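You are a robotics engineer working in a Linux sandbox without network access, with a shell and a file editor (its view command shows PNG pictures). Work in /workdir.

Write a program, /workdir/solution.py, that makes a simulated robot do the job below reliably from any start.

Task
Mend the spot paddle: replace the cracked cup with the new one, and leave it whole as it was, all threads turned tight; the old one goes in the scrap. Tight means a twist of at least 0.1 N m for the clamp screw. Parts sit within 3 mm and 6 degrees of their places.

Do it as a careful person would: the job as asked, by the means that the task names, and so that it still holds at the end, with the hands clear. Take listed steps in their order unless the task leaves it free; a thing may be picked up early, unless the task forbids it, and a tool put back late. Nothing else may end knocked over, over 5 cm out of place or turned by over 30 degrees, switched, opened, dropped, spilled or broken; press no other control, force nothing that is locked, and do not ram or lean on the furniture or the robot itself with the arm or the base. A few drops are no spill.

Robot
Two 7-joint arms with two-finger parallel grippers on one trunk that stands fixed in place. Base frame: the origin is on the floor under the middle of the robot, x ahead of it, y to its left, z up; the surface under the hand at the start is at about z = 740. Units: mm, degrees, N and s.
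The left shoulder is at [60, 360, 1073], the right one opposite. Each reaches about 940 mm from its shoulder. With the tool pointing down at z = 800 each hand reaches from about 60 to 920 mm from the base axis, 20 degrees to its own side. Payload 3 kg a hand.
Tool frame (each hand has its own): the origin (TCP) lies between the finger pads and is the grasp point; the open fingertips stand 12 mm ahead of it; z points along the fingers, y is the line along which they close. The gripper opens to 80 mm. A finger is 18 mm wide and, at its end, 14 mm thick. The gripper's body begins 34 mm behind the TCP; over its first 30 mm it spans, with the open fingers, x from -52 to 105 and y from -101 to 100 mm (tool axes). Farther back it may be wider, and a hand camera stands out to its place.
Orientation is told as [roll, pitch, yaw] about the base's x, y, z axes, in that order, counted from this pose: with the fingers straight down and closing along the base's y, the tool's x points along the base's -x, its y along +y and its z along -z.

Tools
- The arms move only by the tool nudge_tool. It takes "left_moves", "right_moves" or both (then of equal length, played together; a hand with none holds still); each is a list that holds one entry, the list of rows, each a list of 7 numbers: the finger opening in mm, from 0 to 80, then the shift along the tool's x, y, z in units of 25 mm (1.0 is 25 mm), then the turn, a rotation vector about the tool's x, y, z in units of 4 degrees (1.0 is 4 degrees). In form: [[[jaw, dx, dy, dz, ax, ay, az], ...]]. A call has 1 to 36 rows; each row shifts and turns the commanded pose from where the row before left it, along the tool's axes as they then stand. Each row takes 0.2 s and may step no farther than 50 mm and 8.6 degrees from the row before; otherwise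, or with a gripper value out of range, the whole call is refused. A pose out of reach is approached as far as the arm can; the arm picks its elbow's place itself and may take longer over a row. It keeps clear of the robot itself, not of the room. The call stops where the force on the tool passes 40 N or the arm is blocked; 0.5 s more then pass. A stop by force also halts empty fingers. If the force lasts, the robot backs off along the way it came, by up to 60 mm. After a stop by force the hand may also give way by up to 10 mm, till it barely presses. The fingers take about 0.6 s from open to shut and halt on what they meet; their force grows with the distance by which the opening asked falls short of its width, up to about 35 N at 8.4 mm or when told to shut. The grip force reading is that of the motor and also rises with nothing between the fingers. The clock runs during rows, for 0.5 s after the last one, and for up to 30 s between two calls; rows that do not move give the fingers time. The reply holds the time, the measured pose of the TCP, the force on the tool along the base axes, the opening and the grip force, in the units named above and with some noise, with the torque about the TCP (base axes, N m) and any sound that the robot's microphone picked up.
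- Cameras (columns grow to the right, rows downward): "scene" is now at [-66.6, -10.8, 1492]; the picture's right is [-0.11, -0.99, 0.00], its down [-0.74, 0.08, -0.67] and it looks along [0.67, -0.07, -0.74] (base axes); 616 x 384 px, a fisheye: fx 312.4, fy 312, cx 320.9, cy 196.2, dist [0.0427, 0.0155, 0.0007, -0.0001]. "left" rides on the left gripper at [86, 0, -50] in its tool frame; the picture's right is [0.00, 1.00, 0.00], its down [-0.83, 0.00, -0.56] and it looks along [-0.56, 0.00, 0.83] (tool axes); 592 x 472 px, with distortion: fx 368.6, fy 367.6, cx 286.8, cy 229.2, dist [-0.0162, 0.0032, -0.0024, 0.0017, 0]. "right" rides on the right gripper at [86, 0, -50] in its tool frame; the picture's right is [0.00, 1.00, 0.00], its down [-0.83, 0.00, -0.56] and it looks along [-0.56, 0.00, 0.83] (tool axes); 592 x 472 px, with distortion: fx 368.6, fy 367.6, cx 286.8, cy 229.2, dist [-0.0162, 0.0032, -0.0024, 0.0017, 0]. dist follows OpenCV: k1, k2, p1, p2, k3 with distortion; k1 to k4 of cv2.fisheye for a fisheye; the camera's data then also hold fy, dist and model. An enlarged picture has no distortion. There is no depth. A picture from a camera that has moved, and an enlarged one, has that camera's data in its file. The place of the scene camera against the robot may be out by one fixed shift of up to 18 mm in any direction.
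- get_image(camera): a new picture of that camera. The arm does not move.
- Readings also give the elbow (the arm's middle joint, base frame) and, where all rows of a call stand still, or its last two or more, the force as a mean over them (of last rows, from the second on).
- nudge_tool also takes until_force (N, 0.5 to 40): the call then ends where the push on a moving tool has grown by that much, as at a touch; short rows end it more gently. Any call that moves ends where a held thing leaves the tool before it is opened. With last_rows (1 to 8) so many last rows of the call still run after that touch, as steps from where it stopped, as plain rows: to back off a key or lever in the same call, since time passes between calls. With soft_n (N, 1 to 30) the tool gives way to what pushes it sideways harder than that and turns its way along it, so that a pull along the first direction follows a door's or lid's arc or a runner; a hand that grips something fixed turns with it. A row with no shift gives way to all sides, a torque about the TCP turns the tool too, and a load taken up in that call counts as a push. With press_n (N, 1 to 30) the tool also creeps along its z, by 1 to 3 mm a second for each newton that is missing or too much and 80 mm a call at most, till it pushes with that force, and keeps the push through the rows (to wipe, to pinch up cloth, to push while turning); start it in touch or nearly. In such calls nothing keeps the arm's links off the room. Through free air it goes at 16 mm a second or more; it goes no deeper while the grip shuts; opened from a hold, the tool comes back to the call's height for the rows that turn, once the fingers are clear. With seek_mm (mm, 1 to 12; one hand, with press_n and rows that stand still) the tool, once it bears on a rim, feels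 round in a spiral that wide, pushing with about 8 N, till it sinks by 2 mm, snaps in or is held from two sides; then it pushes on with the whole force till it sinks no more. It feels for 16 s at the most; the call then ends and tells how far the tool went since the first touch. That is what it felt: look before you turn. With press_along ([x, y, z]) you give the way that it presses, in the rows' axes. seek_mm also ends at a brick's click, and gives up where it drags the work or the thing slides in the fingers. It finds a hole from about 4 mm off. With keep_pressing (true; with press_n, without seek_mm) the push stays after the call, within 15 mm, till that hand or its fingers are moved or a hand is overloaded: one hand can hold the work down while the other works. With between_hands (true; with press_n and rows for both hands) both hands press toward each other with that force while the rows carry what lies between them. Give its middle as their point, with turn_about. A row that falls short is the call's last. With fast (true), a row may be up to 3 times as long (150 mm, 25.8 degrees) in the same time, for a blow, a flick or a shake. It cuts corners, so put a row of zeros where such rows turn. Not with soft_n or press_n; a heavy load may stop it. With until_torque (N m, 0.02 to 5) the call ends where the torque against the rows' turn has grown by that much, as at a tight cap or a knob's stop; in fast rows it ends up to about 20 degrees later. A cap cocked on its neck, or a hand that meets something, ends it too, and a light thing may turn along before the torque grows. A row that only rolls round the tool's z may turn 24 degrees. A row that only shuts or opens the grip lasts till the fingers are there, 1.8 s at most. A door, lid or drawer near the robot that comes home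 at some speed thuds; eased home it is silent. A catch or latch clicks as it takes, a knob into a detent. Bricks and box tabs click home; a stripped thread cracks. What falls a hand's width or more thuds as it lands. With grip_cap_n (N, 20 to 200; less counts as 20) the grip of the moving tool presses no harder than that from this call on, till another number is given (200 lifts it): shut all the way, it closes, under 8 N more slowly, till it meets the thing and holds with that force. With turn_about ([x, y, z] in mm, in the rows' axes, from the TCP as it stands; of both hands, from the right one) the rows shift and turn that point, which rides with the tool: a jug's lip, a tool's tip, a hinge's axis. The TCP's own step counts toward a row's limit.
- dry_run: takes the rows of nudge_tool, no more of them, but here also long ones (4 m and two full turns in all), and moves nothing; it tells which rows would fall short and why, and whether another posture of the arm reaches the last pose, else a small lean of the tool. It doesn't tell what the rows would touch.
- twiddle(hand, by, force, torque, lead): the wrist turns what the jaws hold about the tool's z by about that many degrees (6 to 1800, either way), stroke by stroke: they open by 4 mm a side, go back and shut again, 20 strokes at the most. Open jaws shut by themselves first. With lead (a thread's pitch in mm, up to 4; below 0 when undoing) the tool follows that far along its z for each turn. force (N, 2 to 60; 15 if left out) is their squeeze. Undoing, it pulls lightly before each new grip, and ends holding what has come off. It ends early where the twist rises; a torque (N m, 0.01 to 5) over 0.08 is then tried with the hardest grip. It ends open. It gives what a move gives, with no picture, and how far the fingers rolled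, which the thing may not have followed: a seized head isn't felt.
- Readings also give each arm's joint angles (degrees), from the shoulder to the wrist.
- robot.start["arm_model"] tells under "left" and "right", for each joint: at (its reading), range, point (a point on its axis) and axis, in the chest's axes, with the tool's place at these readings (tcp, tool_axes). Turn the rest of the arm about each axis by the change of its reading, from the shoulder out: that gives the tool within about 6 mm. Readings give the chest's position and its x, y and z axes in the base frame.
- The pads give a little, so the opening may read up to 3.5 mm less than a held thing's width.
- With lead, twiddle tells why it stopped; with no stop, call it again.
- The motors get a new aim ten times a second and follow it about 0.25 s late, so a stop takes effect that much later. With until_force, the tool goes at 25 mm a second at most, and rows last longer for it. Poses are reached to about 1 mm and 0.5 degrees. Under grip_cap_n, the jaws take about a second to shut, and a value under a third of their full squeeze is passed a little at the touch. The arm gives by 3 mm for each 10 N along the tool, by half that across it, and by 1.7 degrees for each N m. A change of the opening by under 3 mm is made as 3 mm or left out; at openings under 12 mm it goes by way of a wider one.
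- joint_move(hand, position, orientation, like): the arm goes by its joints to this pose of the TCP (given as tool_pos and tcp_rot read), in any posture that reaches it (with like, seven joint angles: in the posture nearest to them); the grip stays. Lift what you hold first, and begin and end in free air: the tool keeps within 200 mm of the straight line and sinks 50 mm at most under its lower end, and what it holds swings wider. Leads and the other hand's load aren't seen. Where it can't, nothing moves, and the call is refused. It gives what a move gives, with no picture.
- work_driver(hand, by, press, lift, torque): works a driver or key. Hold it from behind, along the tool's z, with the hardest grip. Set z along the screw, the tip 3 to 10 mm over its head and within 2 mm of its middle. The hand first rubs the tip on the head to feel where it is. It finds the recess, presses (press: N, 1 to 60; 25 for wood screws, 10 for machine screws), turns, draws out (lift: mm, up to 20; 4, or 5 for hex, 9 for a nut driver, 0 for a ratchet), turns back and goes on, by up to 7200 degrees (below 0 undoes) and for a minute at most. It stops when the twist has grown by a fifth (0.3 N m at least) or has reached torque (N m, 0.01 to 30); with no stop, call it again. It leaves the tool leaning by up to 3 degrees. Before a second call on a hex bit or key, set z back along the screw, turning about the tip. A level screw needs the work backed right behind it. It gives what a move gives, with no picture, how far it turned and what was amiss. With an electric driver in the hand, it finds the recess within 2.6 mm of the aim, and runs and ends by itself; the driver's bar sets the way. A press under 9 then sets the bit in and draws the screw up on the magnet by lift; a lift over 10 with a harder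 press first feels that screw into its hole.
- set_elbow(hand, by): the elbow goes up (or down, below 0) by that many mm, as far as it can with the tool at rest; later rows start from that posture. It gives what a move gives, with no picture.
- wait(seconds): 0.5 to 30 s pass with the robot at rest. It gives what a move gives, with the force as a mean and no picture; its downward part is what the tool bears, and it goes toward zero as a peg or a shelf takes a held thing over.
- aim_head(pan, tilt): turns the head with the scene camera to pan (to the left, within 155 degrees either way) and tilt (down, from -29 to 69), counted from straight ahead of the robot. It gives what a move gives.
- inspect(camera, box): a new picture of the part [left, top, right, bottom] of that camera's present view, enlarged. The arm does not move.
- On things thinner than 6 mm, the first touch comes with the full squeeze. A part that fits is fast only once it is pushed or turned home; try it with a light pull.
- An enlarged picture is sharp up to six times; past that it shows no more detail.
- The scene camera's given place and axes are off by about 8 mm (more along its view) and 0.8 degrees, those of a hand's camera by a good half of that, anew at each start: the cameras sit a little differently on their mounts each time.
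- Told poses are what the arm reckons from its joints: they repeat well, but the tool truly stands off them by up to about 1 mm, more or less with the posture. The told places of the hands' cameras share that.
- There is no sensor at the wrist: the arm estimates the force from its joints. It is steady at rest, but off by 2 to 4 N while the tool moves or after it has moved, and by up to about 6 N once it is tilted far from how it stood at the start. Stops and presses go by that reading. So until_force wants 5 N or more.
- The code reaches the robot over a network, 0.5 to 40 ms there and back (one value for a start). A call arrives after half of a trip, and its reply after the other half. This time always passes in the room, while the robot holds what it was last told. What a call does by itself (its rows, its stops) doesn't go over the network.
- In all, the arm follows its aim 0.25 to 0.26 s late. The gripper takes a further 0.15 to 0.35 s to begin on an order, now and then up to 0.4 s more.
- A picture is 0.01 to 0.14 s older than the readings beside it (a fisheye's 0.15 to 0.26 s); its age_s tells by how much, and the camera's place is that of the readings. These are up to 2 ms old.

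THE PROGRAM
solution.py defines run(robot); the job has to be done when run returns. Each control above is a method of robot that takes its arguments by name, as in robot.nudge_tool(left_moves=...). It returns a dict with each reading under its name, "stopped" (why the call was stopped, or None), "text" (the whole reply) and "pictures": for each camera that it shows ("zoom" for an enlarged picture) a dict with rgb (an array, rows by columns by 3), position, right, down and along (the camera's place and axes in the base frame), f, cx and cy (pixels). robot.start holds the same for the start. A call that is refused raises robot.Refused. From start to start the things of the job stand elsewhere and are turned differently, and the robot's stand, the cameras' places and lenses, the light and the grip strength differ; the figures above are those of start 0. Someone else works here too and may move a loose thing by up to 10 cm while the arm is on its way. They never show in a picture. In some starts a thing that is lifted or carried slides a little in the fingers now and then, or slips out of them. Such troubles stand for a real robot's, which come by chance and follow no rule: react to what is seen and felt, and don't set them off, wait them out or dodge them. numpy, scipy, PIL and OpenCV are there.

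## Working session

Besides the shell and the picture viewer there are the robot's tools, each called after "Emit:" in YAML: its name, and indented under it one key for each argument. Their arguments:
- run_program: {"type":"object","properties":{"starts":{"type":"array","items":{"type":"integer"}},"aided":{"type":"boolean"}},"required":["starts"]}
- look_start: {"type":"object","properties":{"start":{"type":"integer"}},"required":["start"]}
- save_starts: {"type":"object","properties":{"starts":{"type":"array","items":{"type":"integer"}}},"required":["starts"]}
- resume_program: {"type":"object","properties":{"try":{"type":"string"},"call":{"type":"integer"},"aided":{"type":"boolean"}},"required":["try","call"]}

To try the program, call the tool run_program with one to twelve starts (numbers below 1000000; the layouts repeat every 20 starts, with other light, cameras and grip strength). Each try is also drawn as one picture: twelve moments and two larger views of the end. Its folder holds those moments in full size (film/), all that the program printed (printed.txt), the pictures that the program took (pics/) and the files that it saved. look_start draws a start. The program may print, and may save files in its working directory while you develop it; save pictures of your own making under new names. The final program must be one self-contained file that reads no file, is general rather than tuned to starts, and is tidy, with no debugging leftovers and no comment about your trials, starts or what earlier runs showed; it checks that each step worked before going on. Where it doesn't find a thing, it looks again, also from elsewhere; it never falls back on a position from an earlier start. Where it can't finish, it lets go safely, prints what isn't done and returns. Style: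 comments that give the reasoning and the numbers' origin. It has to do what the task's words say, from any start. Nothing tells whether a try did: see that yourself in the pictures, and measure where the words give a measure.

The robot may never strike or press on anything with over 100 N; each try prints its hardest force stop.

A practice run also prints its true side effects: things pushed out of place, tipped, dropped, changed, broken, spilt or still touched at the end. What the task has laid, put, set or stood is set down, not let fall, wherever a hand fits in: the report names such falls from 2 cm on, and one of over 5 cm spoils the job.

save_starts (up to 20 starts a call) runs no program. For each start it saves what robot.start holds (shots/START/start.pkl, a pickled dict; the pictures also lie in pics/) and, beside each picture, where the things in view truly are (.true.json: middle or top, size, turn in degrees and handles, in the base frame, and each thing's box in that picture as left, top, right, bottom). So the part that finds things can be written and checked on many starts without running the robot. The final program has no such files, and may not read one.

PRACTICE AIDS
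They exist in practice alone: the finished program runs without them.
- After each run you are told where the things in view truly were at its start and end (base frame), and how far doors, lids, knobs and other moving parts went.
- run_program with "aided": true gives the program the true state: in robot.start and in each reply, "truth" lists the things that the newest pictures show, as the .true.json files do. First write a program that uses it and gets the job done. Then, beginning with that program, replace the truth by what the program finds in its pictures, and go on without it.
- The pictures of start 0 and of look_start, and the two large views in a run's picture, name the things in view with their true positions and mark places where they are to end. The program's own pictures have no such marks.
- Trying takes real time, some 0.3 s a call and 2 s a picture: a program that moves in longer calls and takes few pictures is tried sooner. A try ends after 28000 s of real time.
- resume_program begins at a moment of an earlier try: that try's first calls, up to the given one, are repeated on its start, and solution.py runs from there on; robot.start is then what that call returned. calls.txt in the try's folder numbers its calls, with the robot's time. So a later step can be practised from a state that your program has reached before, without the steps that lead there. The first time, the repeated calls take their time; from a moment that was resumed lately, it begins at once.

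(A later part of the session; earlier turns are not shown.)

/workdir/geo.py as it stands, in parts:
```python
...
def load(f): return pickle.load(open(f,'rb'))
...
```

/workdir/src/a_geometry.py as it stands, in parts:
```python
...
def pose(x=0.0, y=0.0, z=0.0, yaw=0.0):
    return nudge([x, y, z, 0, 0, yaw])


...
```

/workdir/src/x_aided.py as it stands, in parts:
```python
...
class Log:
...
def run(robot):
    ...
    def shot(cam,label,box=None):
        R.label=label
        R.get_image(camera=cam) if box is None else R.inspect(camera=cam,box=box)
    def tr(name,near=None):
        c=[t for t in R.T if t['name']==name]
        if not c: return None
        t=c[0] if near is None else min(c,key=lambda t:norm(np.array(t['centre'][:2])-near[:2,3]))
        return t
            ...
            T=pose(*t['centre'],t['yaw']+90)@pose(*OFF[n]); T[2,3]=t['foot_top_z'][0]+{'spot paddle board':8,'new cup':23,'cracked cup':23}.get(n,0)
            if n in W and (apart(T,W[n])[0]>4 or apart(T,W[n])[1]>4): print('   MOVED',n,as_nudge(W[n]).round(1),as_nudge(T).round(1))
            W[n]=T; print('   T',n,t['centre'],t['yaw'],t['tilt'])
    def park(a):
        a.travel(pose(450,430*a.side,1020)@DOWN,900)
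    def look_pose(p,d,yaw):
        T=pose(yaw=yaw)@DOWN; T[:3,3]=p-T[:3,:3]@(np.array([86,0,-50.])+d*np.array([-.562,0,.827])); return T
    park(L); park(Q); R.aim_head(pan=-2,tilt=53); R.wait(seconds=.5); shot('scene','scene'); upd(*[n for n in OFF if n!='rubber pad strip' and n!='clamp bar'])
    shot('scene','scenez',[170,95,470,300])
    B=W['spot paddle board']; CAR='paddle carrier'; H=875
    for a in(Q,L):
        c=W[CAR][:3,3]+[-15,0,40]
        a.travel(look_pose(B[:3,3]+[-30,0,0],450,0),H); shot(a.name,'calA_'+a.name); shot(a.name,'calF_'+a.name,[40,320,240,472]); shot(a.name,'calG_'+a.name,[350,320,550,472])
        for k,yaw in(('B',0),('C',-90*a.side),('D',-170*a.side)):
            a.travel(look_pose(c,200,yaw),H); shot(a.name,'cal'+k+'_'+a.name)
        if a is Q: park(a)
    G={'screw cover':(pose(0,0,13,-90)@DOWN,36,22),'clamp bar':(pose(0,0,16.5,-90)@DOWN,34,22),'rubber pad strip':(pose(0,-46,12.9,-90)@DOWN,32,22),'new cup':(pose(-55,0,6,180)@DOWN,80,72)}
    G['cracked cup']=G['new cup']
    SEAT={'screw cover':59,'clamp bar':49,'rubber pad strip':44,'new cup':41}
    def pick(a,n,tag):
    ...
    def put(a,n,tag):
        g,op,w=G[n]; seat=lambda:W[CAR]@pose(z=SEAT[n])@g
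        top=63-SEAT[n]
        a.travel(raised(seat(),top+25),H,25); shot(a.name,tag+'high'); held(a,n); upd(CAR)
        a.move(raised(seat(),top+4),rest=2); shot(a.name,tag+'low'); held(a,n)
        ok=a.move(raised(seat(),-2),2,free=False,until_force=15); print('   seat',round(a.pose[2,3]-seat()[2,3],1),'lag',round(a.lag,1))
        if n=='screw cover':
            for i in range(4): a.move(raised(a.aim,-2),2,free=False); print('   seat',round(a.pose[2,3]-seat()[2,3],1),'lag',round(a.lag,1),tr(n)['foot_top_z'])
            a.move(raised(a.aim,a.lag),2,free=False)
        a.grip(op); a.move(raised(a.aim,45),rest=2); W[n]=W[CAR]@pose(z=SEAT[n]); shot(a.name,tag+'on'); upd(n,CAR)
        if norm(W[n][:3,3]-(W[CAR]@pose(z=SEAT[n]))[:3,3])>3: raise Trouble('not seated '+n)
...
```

```bash
cd /workdir; cat runs/022_start100/printed.txt; python3 -c "
import pickle
d=pickle.load(open('runs/022_start100/001_scene.pkl','rb'))
print([t['name'] for t in d['truth']])
open('tmp/a.png','wb').write(d['pic']['rgb'])
d=pickle.load(open('runs/022_start100/002_scenez.pkl','rb'))
print([t['name'] for t in d['truth']])
open('tmp/b.png','wb').write(d['pic']['rgb'])
print(d['truth'])
"; cat tools.py geo.py
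```

```text
  1 2.6 l [449.8, 430.0, 1020.4] [0.0, 0.0, -0.1] F[0.3, 1.5, 0.2] gap 80.1 0.0 el1396 j7 -7.5  
  2 5.7 r [449.6, -430.3, 1019.6] [0.0, -0.1, 0.0] F[0.4, 0.3, -0.8] gap 80.1 0.1 el1396 j7 -7.5  
  3 7.0 l [449.7, 430.1, 1020.5] [0.0, 0.0, -0.1] F[0.1, 1.2, 0.3] gap 80.1 0.1 el1396 j7 -7.5  
  4 8.0 l [449.7, 430.1, 1020.5] [0.0, 0.0, -0.1] F[0.0, 1.1, 0.2] gap 80.1 0.1 el1396 j7 -7.5  
   not seen spot paddle board
   not seen paddle carrier
   T screw cover [455.0, 50.0, 813.0] -90.0 0
   T new cup [595.0, 250.0, 765.0] -90.0 0
   T cracked cup [414.0, 50.0, 783.0] -90.0 0
   T red scrap tray [575.0, -90.0, 760.0] -90.0 0
Traceback (most recent call last):
  File "solution.py", line 208, in run
    B=W['spot paddle board']; CAR='paddle carrier'; H=875
      ~^^^^^^^^^^^^^^^^^^^^^
KeyError: 'spot paddle board'
['new cup', 'rubber pad strip', 'clamp bar', 'screw cover', 'cracked cup', 'scrap', 'cross screwdriver', 'red scrap tray']
['new cup', 'rubber pad strip', 'clamp bar', 'screw cover', 'cracked cup', 'scrap', 'cross screwdriver', 'red scrap tray']
[{'name': 'new cup', 'centre': [595.0, 250.0, 765.0], 'size': [100.0, 105.0, 34.0], 'yaw': -90.0, 'tilt': 0, 'foot_top_z': [748.0, 782.0]}, {'name': 'rubber pad strip', 'centre': [455.0, 50.0, 794.0], 'size': [100.0, 22.0, 5.0], 'yaw': -90.0, 'tilt': 0, 'foot_top_z': [792.0, 797.0]}, {'name': 'clamp bar', 'centre': [455.0, 50.0, 801.0], 'size': [100.0, 22.0, 9.0], 'yaw': -90.0, 'tilt': 0, 'foot_top_z': [797.0, 806.0]}, {'name': 'screw cover', 'centre': [455.0, 50.0, 813.0], 'size': [100.0, 22.0, 12.0], 'yaw': -90.0, 'tilt': 0, 'foot_top_z': [807.0, 819.0]}, {'name': 'cracked cup', 'centre': [414.0, 50.0, 783.0], 'size': [100.0, 105.0, 34.0], 'yaw': -90.0, 'tilt': 0, 'foot_top_z': [766.0, 800.0]}, {'name': 'scrap',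 'top': [575.0, -90.0, 752.0], 'size': [128.0, 128.0], 'yaw': -90.0}, {'name': 'cross screwdriver', 'centre': [435.0, -208.0, 763.0], 'size': [204.0, 34.0, 31.0], 'yaw': 0.0, 'tilt': 0, 'foot_top_z': [748.0, 779.0], 'handles': [[379.0, -208.0, 763.0]]}, {'name': 'red scrap tray', 'centre': [575.0, -90.0, 760.0], 'size': [140.0, 140.0, 25.0], 'yaw': -90.0, 'tilt': 0, 'foot_top_z': [748.0, 773.0]}]
import json, numpy as np, cv2, glob, sys
from PIL import Image
def montage(files, out, cols=3, scale=1.0, labels=None):
    ims=[Image.open(f).convert('RGB') if isinstance(f,str) else Image.fromarray(f) for f in files]
    w=max(i.width for i in ims); h=max(i.height for i in ims)
    w2,h2=int(w*scale),int(h*scale)
    rows=(len(ims)+cols-1)//cols
    M=np.zeros((rows*h2,cols*w2,3),np.uint8)
    for k,i in enumerate(ims):
        a=np.array(i.resize((int(i.width*scale),int(i.height*scale)),Image.LANCZOS))
        lab=labels[k] if labels else (files[k].split('/')[-1] if isinstance(files[k],str) else str(k))
        cv2.putText(a,str(lab),(4,14),cv2.FONT_HERSHEY_SIMPLEX,0.45,(255,255,0),1)
        r,c=divmod(k,cols); M[r*h2:r*h2+a.shape[0],c*w2:c*w2+a.shape[1]]=a
    Image.fromarray(M).save(out)
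import numpy as np, cv2, pickle
from PIL import Image
def load(f): return pickle.load(open(f,'rb'))
def camR(p): 
    M=np.array([p['right'],p['down'],p['along']],float).T
    u,_,v=np.linalg.svd(M); return u@v
def project(p,X):
    c=(np.asarray(X,float)-p['position'])@camR(p)
    x=c[...,0]/c[...,2]; y=c[...,1]/c[...,2]
    d=p.get('dist')
    if d is not None and p.get('model')=='fisheye':
        r=np.hypot(x,y)+1e-12; t=np.arctan(r); td=t*(1+d[0]*t**2+d[1]*t**4+d[2]*t**6+d[3]*t**8); x=x*td/r; y=y*td/r
    elif d is not None:
        r2=x*x+y*y; k=1+d[0]*r2+d[1]*r2**2+d[4]*r2**3
        x,y=x*k+2*d[2]*x*y+d[3]*(r2+2*x*x), y*k+d[2]*(r2+2*y*y)+2*d[3]*x*y
    return np.stack([p['f']*x+p['cx'],p.get('fy',p['f'])*y+p['cy']],-1)
def ortho(p,c,z,half,ppm,grid=10):
    # picture of the plane z, base x up, base y to the left
    hx,hy=half
    xs=c[0]+hx-np.arange(int(2*hx*ppm))/ppm; ys=c[1]+hy-np.arange(int(2*hy*ppm))/ppm
    X,Y=np.meshgrid(xs,ys,indexing='ij')
    uv=project(p,np.stack([X,Y,np.full_like(X,z)],-1)).astype(np.float32)
    im=cv2.remap(np.asarray(p['rgb']),uv[...,0],uv[...,1],cv2.INTER_CUBIC)
    if grid:
        ov=im.copy()
        for g in np.arange(-np.floor(hx/grid)*grid,hx,grid):
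            r=int(round((hx-g)*ppm)); cv2.line(ov,(0,r),(im.shape[1],r),(255,255,0),1); cv2.putText(im,f'{g:.0f}',(0,r),0,0.35,(255,0,0));cv2.putText(ov,f'{g:.0f}',(0,r),0,0.35,(255,0,0))
        for g in np.arange(-np.floor(hy/grid)*grid,hy,grid):
            r=int(round((hy-g)*ppm)); cv2.line(ov,(r,0),(r,im.shape[0]),(255,255,0),1); cv2.putText(im,f'{g:.0f}',(r,im.shape[0]-3),0,0.35,(255,0,0));cv2.putText(ov,f'{g:.0f}',(r,im.shape[0]-3),0,0.35,(255,0,0))
        im=cv2.addWeighted(im,.75,ov,.25,0)
    return im
```

View /workdir/tmp/a.png

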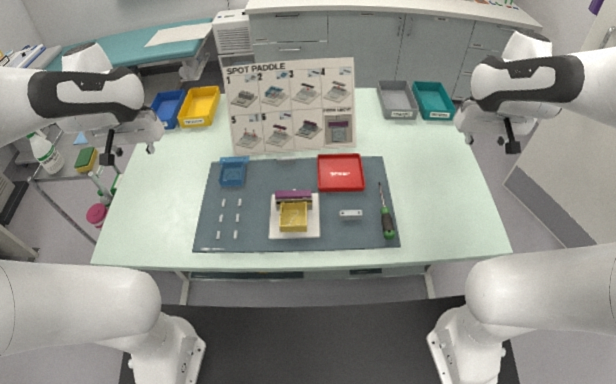

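View /workdir/tmp/b.png

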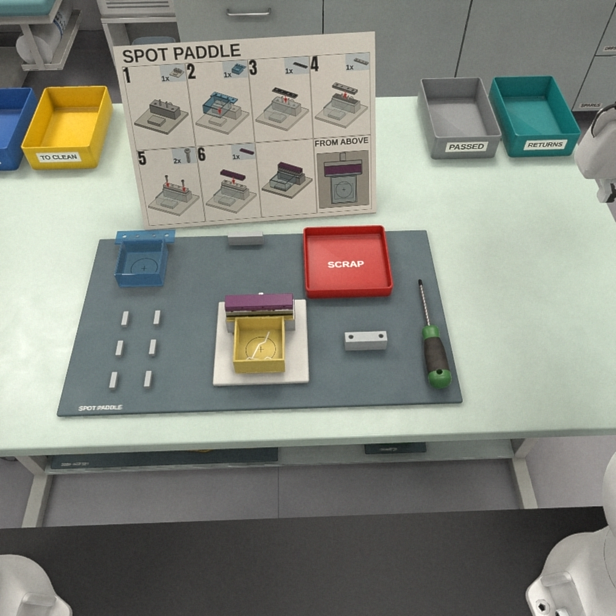

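```bash
cd /workdir; for i in 0 1 2 3 7 15; do for f in shots/$i/pics/*.true.json; do python3 -c "
import json,sys
d=json.load(open('$f'))
d=d if isinstance(d,list) else d.get('things',d)
print('$f',[t['name'] for t in d])"; done; done; grep -l "paddle carrier" runs/*/printed.txt; grep -m2 -o ".\{100\}paddle carrier.\{200\}" runs/0[12]*/printed.txt | head
```

```text
shots/0/pics/000_left.true.json ['new cup', 'clamp bar', 'screw cover', 'cracked cup', 'scrap', 'red scrap tray', 'cross screwdriver', 'spot paddle leaflet', 'spot paddle board', 'paddle carrier', 'grey sorting bin']
shots/0/pics/000_right.true.json ['new cup', 'clamp bar', 'screw cover', 'cracked cup', 'scrap', 'red scrap tray', 'cross screwdriver', 'spot paddle leaflet', 'spot paddle board', 'paddle carrier', 'grey sorting bin']
shots/0/pics/000_scene.true.json ['new cup', 'clamp bar', 'screw cover', 'cracked cup', 'scrap', 'red scrap tray', 'cross screwdriver', 'spot paddle leaflet', 'spot paddle board', 'paddle carrier', 'grey sorting bin']
shots/1/pics/000_left.true.json ['new cup', 'clamp bar', 'screw cover', 'cracked cup', 'scrap', 'cross screwdriver', 'red scrap tray', 'spot paddle leaflet', 'paddle carrier', 'spot paddle board']
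shots/1/pics/000_right.true.json ['new cup', 'clamp bar', 'screw cover', 'cracked cup', 'scrap', 'cross screwdriver', 'red scrap tray', 'spot paddle leaflet', 'paddle carrier', 'spot paddle board']
shots/1/pics/000_scene.true.json ['new cup', 'clamp bar', 'screw cover', 'cracked cup', 'scrap', 'cross screwdriver', 'red scrap tray', 'spot paddle leaflet', 'paddle carrier', 'spot paddle board']
shots/2/pics/000_left.true.json ['new cup', 'rubber pad strip', 'clamp bar', 'screw cover', 'cracked cup', 'scrap', 'cross screwdriver', 'red scrap tray', 'paddle carrier', 'spot paddle board', 'spot paddle leaflet']
shots/2/pics/000_right.true.json ['new cup', 'rubber pad strip', 'clamp bar', 'screw cover', 'cracked cup', 'scrap', 'cross screwdriver', 'red scrap tray', 'paddle carrier', 'spot paddle board', 'spot paddle leaflet']
shots/2/pics/000_scene.true.json ['new cup', 'rubber pad strip', 'clamp bar', 'screw cover', 'cracked cup', 'scrap', 'cross screwdriver', 'red scrap tray', 'paddle carrier', 'spot paddle board', 'spot paddle leaflet']
shots/3/pics/000_left.true.json ['new cup', 'clamp bar', 'screw cover', 'cracked cup', 'scrap', 'red scrap tray', 'cross screwdriver', 'spot paddle leaflet', 'spot paddle board', 'paddle carrier', 'grey sorting bin']
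shots/3/pics/000_right.true.json ['new cup', 'clamp bar', 'screw cover', 'cracked cup', 'scrap', 'red scrap tray', 'cross screwdriver', 'spot paddle leaflet', 'spot paddle board', 'paddle carrier', 'grey sorting bin']
shots/3/pics/000_scene.true.json ['new cup', 'clamp bar', 'screw cover', 'cracked cup', 'scrap', 'red scrap tray', 'cross screwdriver', 'spot paddle leaflet', 'spot paddle board', 'paddle carrier', 'grey sorting bin']
shots/7/pics/000_left.true.json ['new cup', 'clamp bar', 'screw cover', 'cracked cup', 'scrap', 'red scrap tray', 'cross screwdriver', 'spot paddle leaflet', 'spot paddle board', 'paddle carrier', 'yellow sorting bin']
shots/7/pics/000_right.true.json ['new cup', 'clamp bar', 'screw cover', 'cracked cup', 'scrap', 'red scrap tray', 'cross screwdriver', 'spot paddle leaflet', 'spot paddle board', 'paddle carrier', 'yellow sorting bin']
shots/7/pics/000_scene.true.json ['new cup', 'clamp bar', 'screw cover', 'cracked cup', 'scrap', 'red scrap tray', 'cross screwdriver', 'spot paddle leaflet', 'spot paddle board', 'paddle carrier', 'yellow sorting bin']
shots/15/pics/000_left.true.json ['new cup', 'clamp bar', 'screw cover', 'cracked cup', 'scrap', 'cross screwdriver', 'spot paddle board', 'paddle carrier', 'red scrap tray', 'spot paddle leaflet']
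shots/15/pics/000_right.true.json ['new cup', 'clamp bar', 'screw cover', 'cracked cup', 'scrap', 'cross screwdriver', 'spot paddle board', 'paddle carrier', 'red scrap tray', 'spot paddle leaflet']
shots/15/pics/000_scene.true.json ['new cup', 'clamp bar', 'screw cover', 'cracked cup', 'scrap', 'cross screwdriver', 'spot paddle board', 'paddle carrier', 'red scrap tray', 'spot paddle leaflet']
runs/003_start0/printed.txt
runs/006_start1/printed.txt
runs/006_start2/printed.txt
runs/006_start4/printed.txt
runs/006_start5/printed.txt
runs/006_start6/printed.txt
runs/006_start7/printed.txt
runs/006_start8/printed.txt
runs/006_start9/printed.txt
runs/011_start0/printed.txt
runs/013_start0/printed.txt
runs/019_start0/printed.txt
runs/020_start0/printed.txt
runs/022_start100/printed.txt
```

```bash
cd /workdir; grep -o ".\{0,100\}paddle carrier.\{0,200\}" runs/011_start0/printed.txt | head -3;  grep -o ".\{0,100\}paddle carrier.\{0,200\}" runs/019_start0/printed.txt | head -3; cat shots/0/pics/000_scene.true.json | head -c 3000
```

```text
   T paddle carrier [460.0, -49.0, 780.0] 55.0 0 [748.0, 811.0]
   T paddle carrier [427.0, 50.0, 780.0] -90.0 0 [748.0, 811.0]
{"time_s": 0.0, "things": [{"name": "new cup", "centre": [595.0, 250.0, 765.0], "size": [100.0, 105.0, 34.0], "yaw": -90.0, "tilt": 0, "foot_top_z": [748.0, 782.0], "box": [204, 189, 235, 222]}, {"name": "clamp bar", "centre": [455.0, 50.0, 801.0], "size": [100.0, 22.0, 9.0], "yaw": -90.0, "tilt": 0, "foot_top_z": [797.0, 806.0], "box": [262, 229, 299, 234]}, {"name": "screw cover", "centre": [455.0, 50.0, 813.0], "size": [100.0, 22.0, 12.0], "yaw": -90.0, "tilt": 0, "foot_top_z": [807.0, 819.0], "box": [262, 220, 299, 232]}, {"name": "cracked cup", "centre": [414.0, 50.0, 783.0], "size": [100.0, 105.0, 34.0], "yaw":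 -90.0, "tilt": 0, "foot_top_z": [766.0, 800.0], "box": [263, 232, 299, 265]}, {"name": "scrap", "top": [575.0, -90.0, 752.0], "size": [128.0, 128.0], "yaw": -90.0}, {"name": "red scrap tray", "centre": [575.0, -90.0, 760.0], "size": [140.0, 140.0, 25.0], "yaw": -90.0, "tilt": 0, "foot_top_z": [748.0, 773.0], "box": [301, 182, 350, 223]}, {"name": "cross screwdriver", "centre": [435.0, -208.0, 763.0], "size": [204.0, 34.0, 31.0], "yaw": 0.0, "tilt": 0, "foot_top_z": [748.0, 779.0], "handles": [[379.0, -208.0, 763.0]], "box": [363, 209, 384, 266]}, {"name": "spot paddle leaflet", "centre": [786.0, 60.0, 873.0], "size": [420.0, 193.0, 265.0], "yaw": -86.0, "tilt": 0, "foot_top_z": [740.0, 1005.0], "box": [208, 87, 339, 191]}, {"name": "spot paddle board", "centre": [485.0, 50.0, 756.0], "size": [580.0, 340.0, 33.0], "yaw": -90.0, "tilt": 0, "foot_top_z": [740.0, 773.0], "box": [177, 184, 391, 292]}, {"name": "paddle carrier", "centre": [427.0, 50.0, 780.0], "size": [140.0, 150.0, 63.0], "yaw": -90.0, "tilt": 0, "foot_top_z": [748.0, 811.0], "box": [256, 224, 309, 273]}, {"name": "grey sorting bin", "centre": [950.0, -345.0, 767.0], "size": [130.0, 200.0, 55.0], "yaw": -90.0, "tilt": 0, "foot_top_z": [740.0, 795.0], "box": [356, 117, 400, 147]}]}
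```

```bash
cd /workdir; python3 - <<'E'
s=open('src/x_aided.py').read()
s=s.replace("""    shot('scene','scenez',[170,95,470,300])
""","""    shot('scene','scenez',[170,95,470,300])
    if 'paddle carrier' not in W: W['paddle carrier']=W['screw cover']@pose(z=-59)
    if 'spot paddle board' not in W: W['spot paddle board']=W['paddle carrier']@pose(30)
""")
s=s.replace("tr(n)['foot_top_z'])","tr(n) and tr(n)['foot_top_z'])")
open('src/x_aided.py','w').write(s)
E
cd src; cat a_geometry.py d_arm.py x_aided.py > ../solution.py
```

```text
(no output)
```

Emit:
run_program:
  starts: [100]
  aided: true

```text
start 100: the program ran to its end; ended at 691 s after 293 calls; force stops 0; side effects: none; picture: runs/023_start100/film.png
truly, at the start (base frame, mm): new cup middle [595.0, 250.0, 765.0], turned -90.0 degrees; rubber pad strip middle [455.0, 50.0, 794.0], turned -90.0 degrees; clamp bar middle [455.0, 50.0, 801.0], turned -90.0 degrees; screw cover middle [455.0, 50.0, 813.0], turned -90.0 degrees; cracked cup middle [414.0, 50.0, 783.0], turned -90.0 degrees; scrap top [575.0, -90.0, 752.0], turned -90.0 degrees; red scrap tray middle [575.0, -90.0, 760.0], turned -90.0 degrees; cross screwdriver middle [435.0, -208.0, 763.0], turned 0.0 degrees; spot paddle leaflet middle [786.0, 60.0, 873.0], turned -86.0 degrees; paddle carrier middle [427.0, 50.0, 780.0], turned -90.0 degrees; spot paddle board middle [485.0, 50.0, 756.0], turned -90.0 degrees; grey sorting bin middle [950.0, -345.0, 767.0], turned -90.0 degrees
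truly, at the end (base frame, mm): new cup middle [413.0, 50.0, 783.0], turned -90.0 degrees; rubber pad strip middle [454.0, 51.0, 794.0], turned -88.0 degrees; clamp bar middle [454.0, 51.0, 801.0], turned -90.0 degrees; screw cover middle [454.0, 50.0, 813.0], turned -90.0 degrees; cracked cup middle [575.0, -90.0, 769.0], turned -90.0 degrees; scrap top [575.0, -90.0, 752.0], turned -90.0 degrees; cross screwdriver middle [435.0, -208.0, 763.0], turned 0.0 degrees; red scrap tray middle [575.0, -90.0, 760.0], turned -90.0 degrees
l1339 j7 73.0  
   lag -2.4 [748.0, 811.0]
  276 667.4 l [376.0, 154.1, 770.6] [0.1, 0.2, -0.1] F[1.0, -0.3, -1.0] gap 21.3 36.0 el1341 j7 72.1  
   lag -2.1 [748.0, 811.0]
  277 668.3 l [376.2, 154.4, 773.0] [0.1, 0.2, -0.1] F[1.2, -0.9, -0.6] gap 21.3 35.8 el1342 j7 71.3  
   lag -2.2 [748.0, 811.0]
  278 670.1 l [375.9, 154.5, 803.1] [0.1, 0.2, -0.1] F[0.5, 0.2, -1.0] gap 21.3 36.3 el1363 j7 61.1  
  279 674.8 l [453.9, 50.2, 847.2] [0.0, 0.1, -90.1] F[-0.6, 0.1, 0.2] gap 21.3 35.6 el1326 j7 -21.6  
   held screw cover ([454.0, 51.0, 837.0], -90.0, 2) expected [453.9  50.2 840.2] 21.3
   T paddle carrier [426.0, 50.0, 780.0] -90.0 0
  281 676.4 l [454.1, 50.2, 827.2] [0.0, 0.1, -90.1] F[1.6, -1.5, 0.6] gap 21.3 36.1 el1315 j7 -19.5  
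   held screw cover ([455.0, 51.0, 817.0], -90.0, 2) expected [454.1  50.2 820.2] 21.3
  283 678.0 l [453.2, 49.4, 822.8] [-0.2, 0.0, -90.2] F[-0.5, -1.7, 12.0] gap 21.3 36.1 el1310 j7 -18.7  {'heard': 'snap'}
   seat 2.8 lag 4.8
  284 679.0 l [453.3, 49.4, 822.7] [-0.2, 0.1, -90.1] F[-1.1, 0.8, 18.3] gap 21.3 36.2 el1310 j7 -18.6  
   seat 2.7 lag 6.7 [807.0, 819.0]
  285 679.9 l [453.3, 49.4, 822.7] [-0.1, 0.1, -90.1] F[-2.6, 2.4, 24.6] gap 21.3 35.7 el1310 j7 -18.5  
   seat 2.7 lag 8.7 [807.0, 819.0]
  286 680.8 l [453.3, 49.3, 822.6] [0.0, 0.1, -90.1] F[-3.0, 2.9, 27.3] gap 21.3 36.3 el1311 j7 -18.4  
   seat 2.6 lag 10.6 [807.0, 819.0]
  287 681.8 l [453.3, 49.3, 822.6] [0.1, 0.1, -90.1] F[-4.3, 4.2, 32.9] gap 21.3 35.9 el1311 j7 -18.3  
   seat 2.6 lag 12.6 [807.0, 819.0]
  288 683.7 l [453.4, 49.3, 822.6] [0.1, 0.0, -90.1] F[2.4, -4.0, -1.1] gap 21.3 35.9 el1311 j7 -18.3  
  289 684.8 l [453.7, 50.3, 822.6] [0.1, 0.0, -90.1] F[2.3, -0.2, -1.0] gap 36.4 0.0 el1311 j7 -18.4  
  290 686.8 l [453.4, 50.0, 867.4] [0.1, 0.0, -90.1] F[1.7, 0.2, -0.4] gap 36.4 0.1 el1336 j7 -23.7  
   T screw cover [454.0, 50.0, 813.0] -90.0 0
   T paddle carrier [426.0, 50.0, 780.0] -90.0 0
  292 690.8 l [450.5, 429.5, 1021.4] [0.2, 0.2, 0.0] F[0.6, 0.1, -0.3] gap 36.4 0.0 el1346 j7 18.6  
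DONE
[('new cup', [413.0, 50.0, 783.0], -90.0, 0), ('rubber pad strip', [454.0, 51.0, 794.0], -88.0, 0), ('clamp bar', [454.0, 51.0, 801.0], -90.0, 0), ('clamp screw', [454.0, 86.0, 796.0], -173.0, 0), ('clamp screw', [454.0, 14.0, 796.0], 162.0, 0), ('screw cover', [454.0, 50.0, 813.0], -90.0, 0), ('cracked cup', [575.0, -90.0, 769.0], -90.0, 0), ('cross screwdriver', [435.0, -208.0, 763.0], 0.0, 0), ('red scrap tray', [575.0, -90.0, 760.0], -90.0, 0)]
```

```bash
cd /workdir; cut -c1-190 runs/023_start100/printed.txt | grep -v "^  [0-9]" | head -220; du -sh runs/023_start100; df -h . | tail -1
```

```text
   not seen spot paddle board
   not seen paddle carrier
   T screw cover [455.0, 50.0, 813.0] -90.0 0
   T new cup [595.0, 250.0, 765.0] -90.0 0
   T cracked cup [414.0, 50.0, 783.0] -90.0 0
   T red scrap tray [575.0, -90.0, 760.0] -90.0 0
   T screw cover [455.0, 50.0, 813.0] -90.0 0
   T paddle carrier [427.0, 50.0, 780.0] -90.0 0
   T screw cover [455.0, 50.0, 813.0] -90.0 0
   lag -2.5 [748.0, 811.0]
   lag -5.0 [748.0, 811.0]
   lag -0.4 [748.0, 811.0]
   lag -0.8 [748.0, 811.0]
   lag -0.7 [748.0, 811.0]
   held screw cover ([376.0, 155.0, 794.0], 0.0, 0) expected [375.  155.1 793.9] 21.3
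   lag 0.0
   T screw cover [376.0, 155.0, 754.0] 0.0 0
   T paddle carrier [427.0, 50.0, 780.0] -90.0 0
   screw found ([455.0, 86.0, 796.0], -90.0, 0, [783.0, 810.0]) car -90.0
   touch 1.0 lag 3.5
   screw 0 ([455.0, 86.0, 797.0], 131.0, 0, [783.0, 810.0]) car -90.0
   screw 1 ([455.0, 86.0, 798.0], 12.0, 0, [784.0, 811.0]) car -90.0
   screw 2 ([455.0, 87.0, 798.0], -107.0, 0, [785.0, 812.0]) car -90.0
   screw 3 ([454.0, 87.0, 799.0], 134.0, 0, [785.0, 812.0]) car -90.0
   screw 4 ([454.0, 87.0, 800.0], 15.0, 0, [786.0, 813.0]) car -90.0
   screw 5 ([454.0, 87.0, 800.0], -105.0, 0, [787.0, 814.0]) car -89.0
   screw 6 ([456.0, 87.0, 801.0], 147.0, 2, [787.0, 814.0]) car -90.0
   lag -0.5
   screw held ([415.0, -84.0, 806.0], 150.0, 0, [792.0, 819.0]) car -90.0
   in 0.8
   screw parked ([414.0, -84.0, 763.0], 151.0, 0, [750.0, 777.0]) car -90.0
   T paddle carrier [427.0, 51.0, 780.0] -90.0 0
   screw found ([455.0, 15.0, 796.0], -90.0, 0, [783.0, 810.0]) car -90.0
   touch 0.8 lag 3.3
   screw 0 ([455.0, 15.0, 797.0], 134.0, 0, [783.0, 810.0]) car -90.0
   screw 1 ([455.0, 15.0, 798.0], 12.0, 0, [784.0, 811.0]) car -90.0
   screw 2 ([455.0, 15.0, 798.0], -111.0, 0, [785.0, 812.0]) car -90.0
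   screw 3 ([455.0, 15.0, 799.0], 130.0, 0, [785.0, 812.0]) car -90.0
   screw 4 ([455.0, 15.0, 800.0], 11.0, 0, [786.0, 813.0]) car -90.0
   screw 5 ([455.0, 15.0, 800.0], -109.0, 0, [787.0, 814.0]) car -90.0
   screw 6 ([455.0, 15.0, 800.0], 135.0, 0, [787.0, 814.0]) car -90.0
   lag 0.2
   screw held ([415.0, -129.0, 806.0], 131.0, 0, [792.0, 820.0]) car -90.0
   in 0.7
   screw parked ([414.0, -129.0, 763.0], 131.0, 0, [750.0, 777.0]) car -90.0
   T clamp bar [455.0, 51.0, 801.0] -90.0 0
   T paddle carrier [427.0, 51.0, 780.0] -90.0 0
   T clamp bar [455.0, 51.0, 801.0] -90.0 0
   held clamp bar ([418.0, 239.0, 801.0], -90.0, 0) expected [418.  239.1 801.2] 20.8
   lag 1.2
   T clamp bar [418.0, 239.0, 760.0] -90.0 0
   T rubber pad strip [455.0, 51.0, 794.0] -90.0 0
   T paddle carrier [427.0, 51.0, 780.0] -90.0 0
   T rubber pad strip [455.0, 51.0, 794.0] -90.0 0
   held rubber pad strip ([360.0, 239.0, 798.0], -90.0, 0) expected [359.8 239.5 798.6] 21.3
   lag 1.7
   T rubber pad strip [360.0, 239.0, 758.0] -90.0 0
   T cracked cup [415.0, 51.0, 783.0] -90.0 0
   T paddle carrier [427.0, 51.0, 780.0] -90.0 0
   T cracked cup [414.0, 52.0, 783.0] -90.0 0
   held cracked cup ([575.0, -90.0, 808.0], -90.0, 0) expected [574.9 -89.5 808.9] 71.5
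   lag 2.2
   T cracked cup [575.0, -90.0, 769.0] -90.0 0
   T new cup [595.0, 250.0, 765.0] -90.0 0
   T new cup [595.0, 250.0, 765.0] -90.0 0
   T paddle carrier [427.0, 51.0, 780.0] -90.0 0
   T new cup [594.0, 250.0, 765.0] -90.0 0
   held new cup ([413.0, 52.0, 830.0], -91.0, 0) expected [413.9  51.9 830.1] 71.5
   T paddle carrier [427.0, 51.0, 780.0] -90.0 0
   held new cup ([414.0, 52.0, 809.0], -91.0, 0) expected [414.2  51.4 809.1] 71.5
   seat 0.5 lag 2.5
   T new cup [414.0, 51.0, 783.0] -90.0 0
   T paddle carrier [427.0, 51.0, 780.0] -90.0 0
   T rubber pad strip [360.0, 239.0, 758.0] -90.0 0
   T paddle carrier [427.0, 51.0, 780.0] -90.0 0
   T rubber pad strip [360.0, 239.0, 759.0] -89.0 0
   held rubber pad strip ([455.0, 50.0, 839.0], -89.0, 0) expected [455.4  50.5 839.1] 21.3
   T paddle carrier [427.0, 51.0, 780.0] -90.0 0
   held rubber pad strip ([455.0, 51.0, 818.0], -89.0, 0) expected [455.7  50.9 817.5] 21.3
   seat 0.0 lag 2.0
   T rubber pad strip [455.0, 51.0, 794.0] -89.0 0
   T paddle carrier [427.0, 51.0, 780.0] -90.0 0
   T clamp bar [418.0, 239.0, 760.0] -90.0 0
   T paddle carrier [427.0, 51.0, 780.0] -90.0 0
   T clamp bar [418.0, 239.0, 761.0] -90.0 0
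   held clamp bar ([455.0, 51.0, 840.0], -90.0, 0) expected [454.6  50.9 840.4] 20.8
   T paddle carrier [427.0, 51.0, 780.0] -90.0 0
   held clamp bar ([455.0, 50.0, 819.0], -90.0, 0) expected [454.8  50.8 819.6] 20.8
   seat 0.1 lag 2.1
   T clamp bar [455.0, 51.0, 801.0] -90.0 0
   T paddle carrier [427.0, 51.0, 780.0] -90.0 0
   T paddle carrier [427.0, 51.0, 780.0] -90.0 0
   screw held ([454.0, 87.0, 839.0], -168.0, 0, [826.0, 853.0]) car -90.0
   in 3.8
   screw in ([454.0, 87.0, 800.0], -167.0, 0, [787.0, 814.0]) car -90.0
   screw first ([454.0, 87.0, 800.0], 113.0, 0, [787.0, 814.0]) car -90.0
   touch 1.0 lag 3.5
   screw 0 ([454.0, 87.0, 799.0], -126.0, 0, [786.0, 813.0]) car -89.0
   screw 1 ([454.0, 87.0, 799.0], -7.0, 0, [785.0, 812.0]) car -89.0
   screw 2 ([454.0, 87.0, 798.0], 113.0, 0, [785.0, 812.0]) car -89.0
   screw 3 ([454.0, 87.0, 797.0], -128.0, 0, [784.0, 811.0]) car -89.0
   screw 4 ([454.0, 87.0, 797.0], -11.0, 0, [783.0, 810.0]) car -89.0
   screw 5 ([454.0, 87.0, 796.0], -171.0, 0, [783.0, 810.0]) car -89.0
   screw 6 ([454.0, 87.0, 796.0], -173.0, 0, [783.0, 810.0]) car -89.0
   screw 7 ([454.0, 87.0, 796.0], -173.0, 0, [783.0, 810.0]) car -89.0
   touch 0.1 lag 2.6
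   head 4.1
   T paddle carrier [426.0, 51.0, 780.0] -89.0 0
   screw held ([454.0, 15.0, 840.0], 171.0, 1, [826.0, 853.0]) car -89.0
   in 3.8
   screw in ([454.0, 15.0, 800.0], 171.0, 0, [787.0, 814.0]) car -89.0
   screw first ([454.0, 15.0, 800.0], 91.0, 0, [787.0, 814.0]) car -89.0
   touch 1.1 lag 3.6
   screw 0 ([454.0, 15.0, 799.0], -149.0, 0, [786.0, 813.0]) car -90.0
   screw 1 ([454.0, 15.0, 799.0], -30.0, 0, [785.0, 812.0]) car -90.0
   screw 2 ([454.0, 14.0, 798.0], 89.0, 0, [785.0, 812.0]) car -90.0
   screw 3 ([454.0, 14.0, 797.0], -148.0, 0, [784.0, 811.0]) car -90.0
   screw 4 ([454.0, 14.0, 797.0], -28.0, 0, [783.0, 810.0]) car -90.0
   screw 5 ([454.0, 14.0, 796.0], 164.0, 0, [783.0, 810.0]) car -90.0
   screw 6 ([454.0, 14.0, 796.0], 162.0, 0, [783.0, 810.0]) car -90.0
   screw 7 ([454.0, 14.0, 796.0], 162.0, 0, [783.0, 810.0]) car -90.0
   touch -0.4 lag 2.1
   head 3.6
   T screw cover [376.0, 154.0, 754.0] 0.0 0
   T paddle carrier [426.0, 50.0, 780.0] -90.0 0
   T screw cover [376.0, 154.0, 754.0] 0.0 0
   T paddle carrier [426.0, 50.0, 780.0] -90.0 0
   T screw cover [376.0, 153.0, 754.0] 0.0 1
   lag -0.2 [748.0, 811.0]
   lag -2.1 [748.0, 811.0]
   lag -2.4 [748.0, 811.0]
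   lag -2.1 [748.0, 811.0]
   lag -2.2 [748.0, 811.0]
   held screw cover ([454.0, 51.0, 837.0], -90.0, 2) expected [453.9  50.2 840.2] 21.3
   T paddle carrier [426.0, 50.0, 780.0] -90.0 0
   held screw cover ([455.0, 51.0, 817.0], -90.0, 2) expected [454.1  50.2 820.2] 21.3
   seat 2.8 lag 4.8
   seat 2.7 lag 6.7 [807.0, 819.0]
   seat 2.7 lag 8.7 [807.0, 819.0]
   seat 2.6 lag 10.6 [807.0, 819.0]
   seat 2.6 lag 12.6 [807.0, 819.0]
   T screw cover [454.0, 50.0, 813.0] -90.0 0
   T paddle carrier [426.0, 50.0, 780.0] -90.0 0
DONE
[('new cup', [413.0, 50.0, 783.0], -90.0, 0), ('rubber pad strip', [454.0, 51.0, 794.0], -88.0, 0), ('clamp bar', [454.0, 51.0, 801.0], -90.0, 0), ('clamp screw', [454.0, 86.0, 796.0], -173.
62M	runs/023_start100
/dev/vda        252G  1.9G   80G   3% /
```

View /workdir/runs/023_start100/film.png

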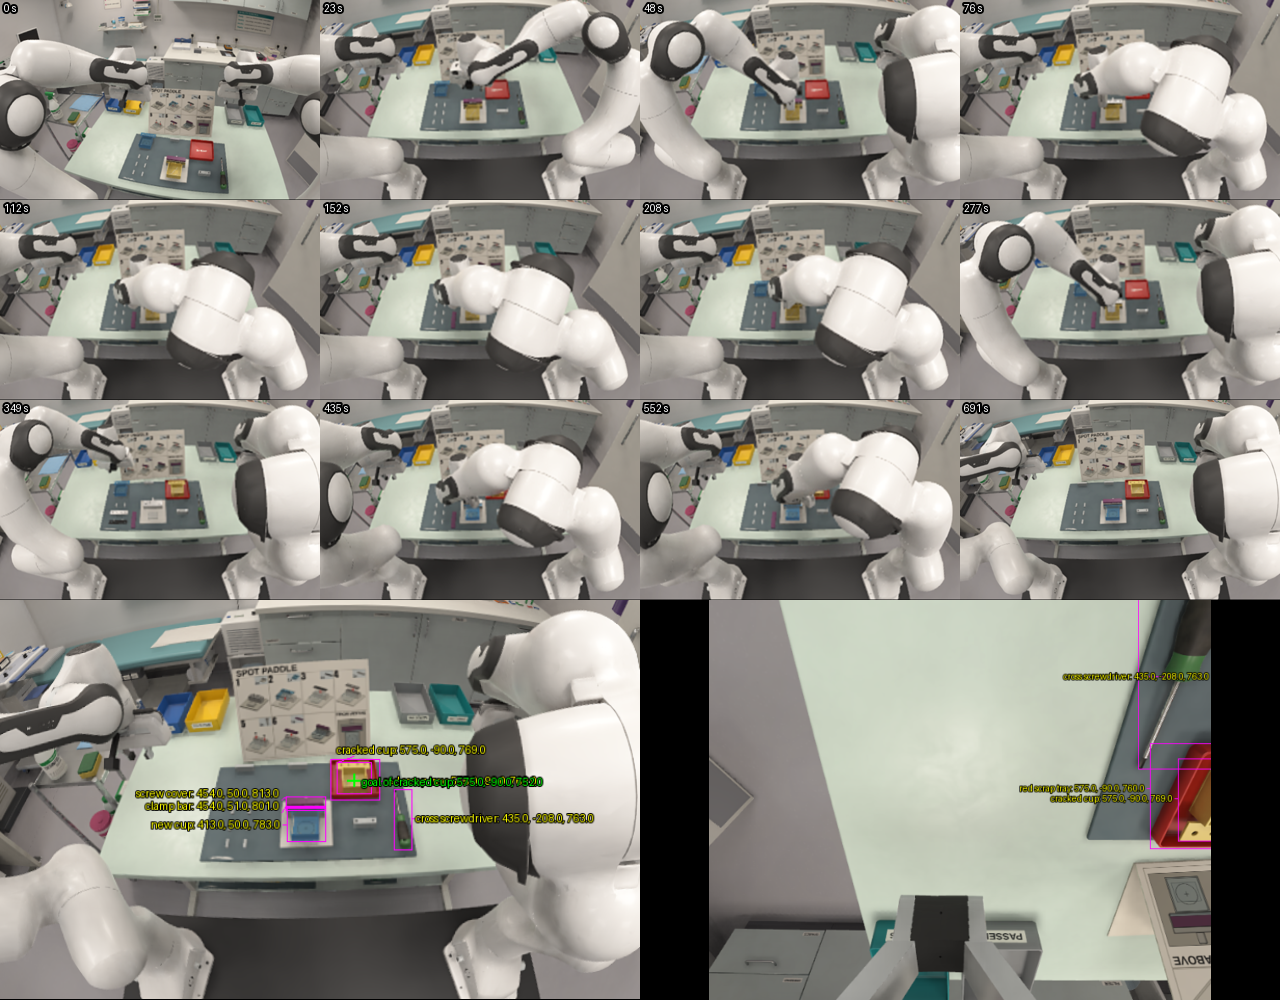

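```bash
cd /workdir/runs/023_start100; ls -l --time-style=full-iso | awk '{print $7,$9}' | head -90; ls pics | wc -l; head -30 calls.txt | cut -c1-150
```

```text
 
19:45:26.627032873 001_scene.pkl
19:45:27.504970211 002_scenez.pkl
19:45:31.087273749 003_calA_right.pkl
19:45:31.621390065 004_calF_right.pkl
19:45:32.133617049 005_calG_right.pkl
19:45:34.776311207 006_calB_right.pkl
19:45:37.873768892 007_calC_right.pkl
19:45:41.415872620 008_calD_right.pkl
19:45:48.545369794 009_calA_left.pkl
19:45:49.046946891 010_calF_left.pkl
19:45:49.614898358 011_calG_left.pkl
19:45:52.283132734 012_calB_left.pkl
19:45:55.321959012 013_calC_left.pkl
19:45:58.630278252 014_calD_left.pkl
19:46:01.931468981 015_coverhover.pkl
19:46:06.797176941 016_covergrip.pkl
19:46:25.155954348 017_coverover.pkl
19:46:44.061906110 018_coverlaid.pkl
19:46:50.938110796 019_un1hover.pkl
19:50:28.098077299 020_un1over.pkl
19:50:28.630499383 021_un1overz.pkl
19:50:45.063693350 022_un1laid.pkl
19:50:47.605304097 023_un-1hover.pkl
19:55:32.613818233 024_un-1over.pkl
19:55:33.133191666 025_un-1overz.pkl
19:55:52.261840060 026_un-1laid.pkl
19:55:57.307484009 027_barhover.pkl
19:56:02.868749856 028_bargrip.pkl
19:56:10.925175631 029_barover.pkl
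19:56:17.893152064 030_barlaid.pkl
19:56:20.636111801 031_striphover.pkl
19:56:25.271205248 032_stripgrip.pkl
19:56:33.696014692 033_stripover.pkl
19:56:41.340644483 034_striplaid.pkl
19:56:48.886599838 035_oldhover.pkl
19:56:54.645666119 036_oldgrip.pkl
19:57:03.472540642 037_oldover.pkl
19:57:10.462916299 038_oldlaid.pkl
19:57:18.802479756 039_newfar.pkl
19:57:20.606018793 040_newhover.pkl
19:57:25.565610924 041_newgrip.pkl
19:57:32.996305026 042_newhigh.pkl
19:57:35.293171339 043_newlow.pkl
19:57:46.150809338 044_newon.pkl
19:57:49.257557427 045_strip2hover.pkl
19:57:52.976921250 046_strip2grip.pkl
19:58:00.061777007 047_strip2high.pkl
19:58:02.266143222 048_strip2low.pkl
19:58:14.602151524 049_strip2on.pkl
19:58:17.063402091 050_bar2hover.pkl
19:58:21.652739090 051_bar2grip.pkl
19:58:28.711809369 052_bar2high.pkl
19:58:30.805986239 053_bar2low.pkl
19:58:49.153855440 054_bar2on.pkl
19:58:54.980129471 055_in1hover.pkl
19:59:04.364107905 056_in1over.pkl
19:59:04.881151985 057_in1overz.pkl
20:03:50.443891231 058_in1on.pkl
20:03:52.994085186 059_in-1hover.pkl
20:04:02.553221650 060_in-1over.pkl
20:04:03.063405061 061_in-1overz.pkl
20:07:12.854558781 062_in-1on.pkl
20:07:17.999168907 063_cover2hover.pkl
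20:07:25.557613090 064_cover2hover.pkl
20:07:34.539260154 065_cover2grip.pkl
20:07:53.006169681 066_cover2high.pkl
20:07:56.007421374 067_cover2low.pkl
20:08:16.463289225 068_cover2on.pkl
20:08:19.213772224 069_endz.pkl
00:00:00.000000000 calls.txt
20:08:38.135904984 film
00:00:00.000000000 film.png
20:08:19.160158214 pics
20:08:19.213772224 printed.txt
19:45:19.402227107 solution.py
144
1 2.6 s nudge_tool
2 5.7 s nudge_tool
3 6.9 s aim_head
4 8.0 s wait
5 8.0 s get_image
6 8.1 s inspect
7 12.4 s nudge_tool
8 12.5 s get_image
9 12.5 s inspect
10 12.6 s inspect
11 15.2 s nudge_tool
12 15.2 s get_image
13 19.0 s nudge_tool
14 19.0 s get_image
15 22.6 s nudge_tool
16 22.6 s get_image
17 28.4 s nudge_tool
18 32.1 s nudge_tool
19 32.1 s get_image
20 32.2 s inspect
21 32.2 s inspect
22 34.8 s nudge_tool
23 34.8 s get_image
24 38.6 s nudge_tool
25 38.6 s get_image
26 42.2 s nudge_tool
27 42.2 s get_image
28 46.4 s nudge_tool
29 46.4 s get_image
30 47.8 s nudge_tool
```

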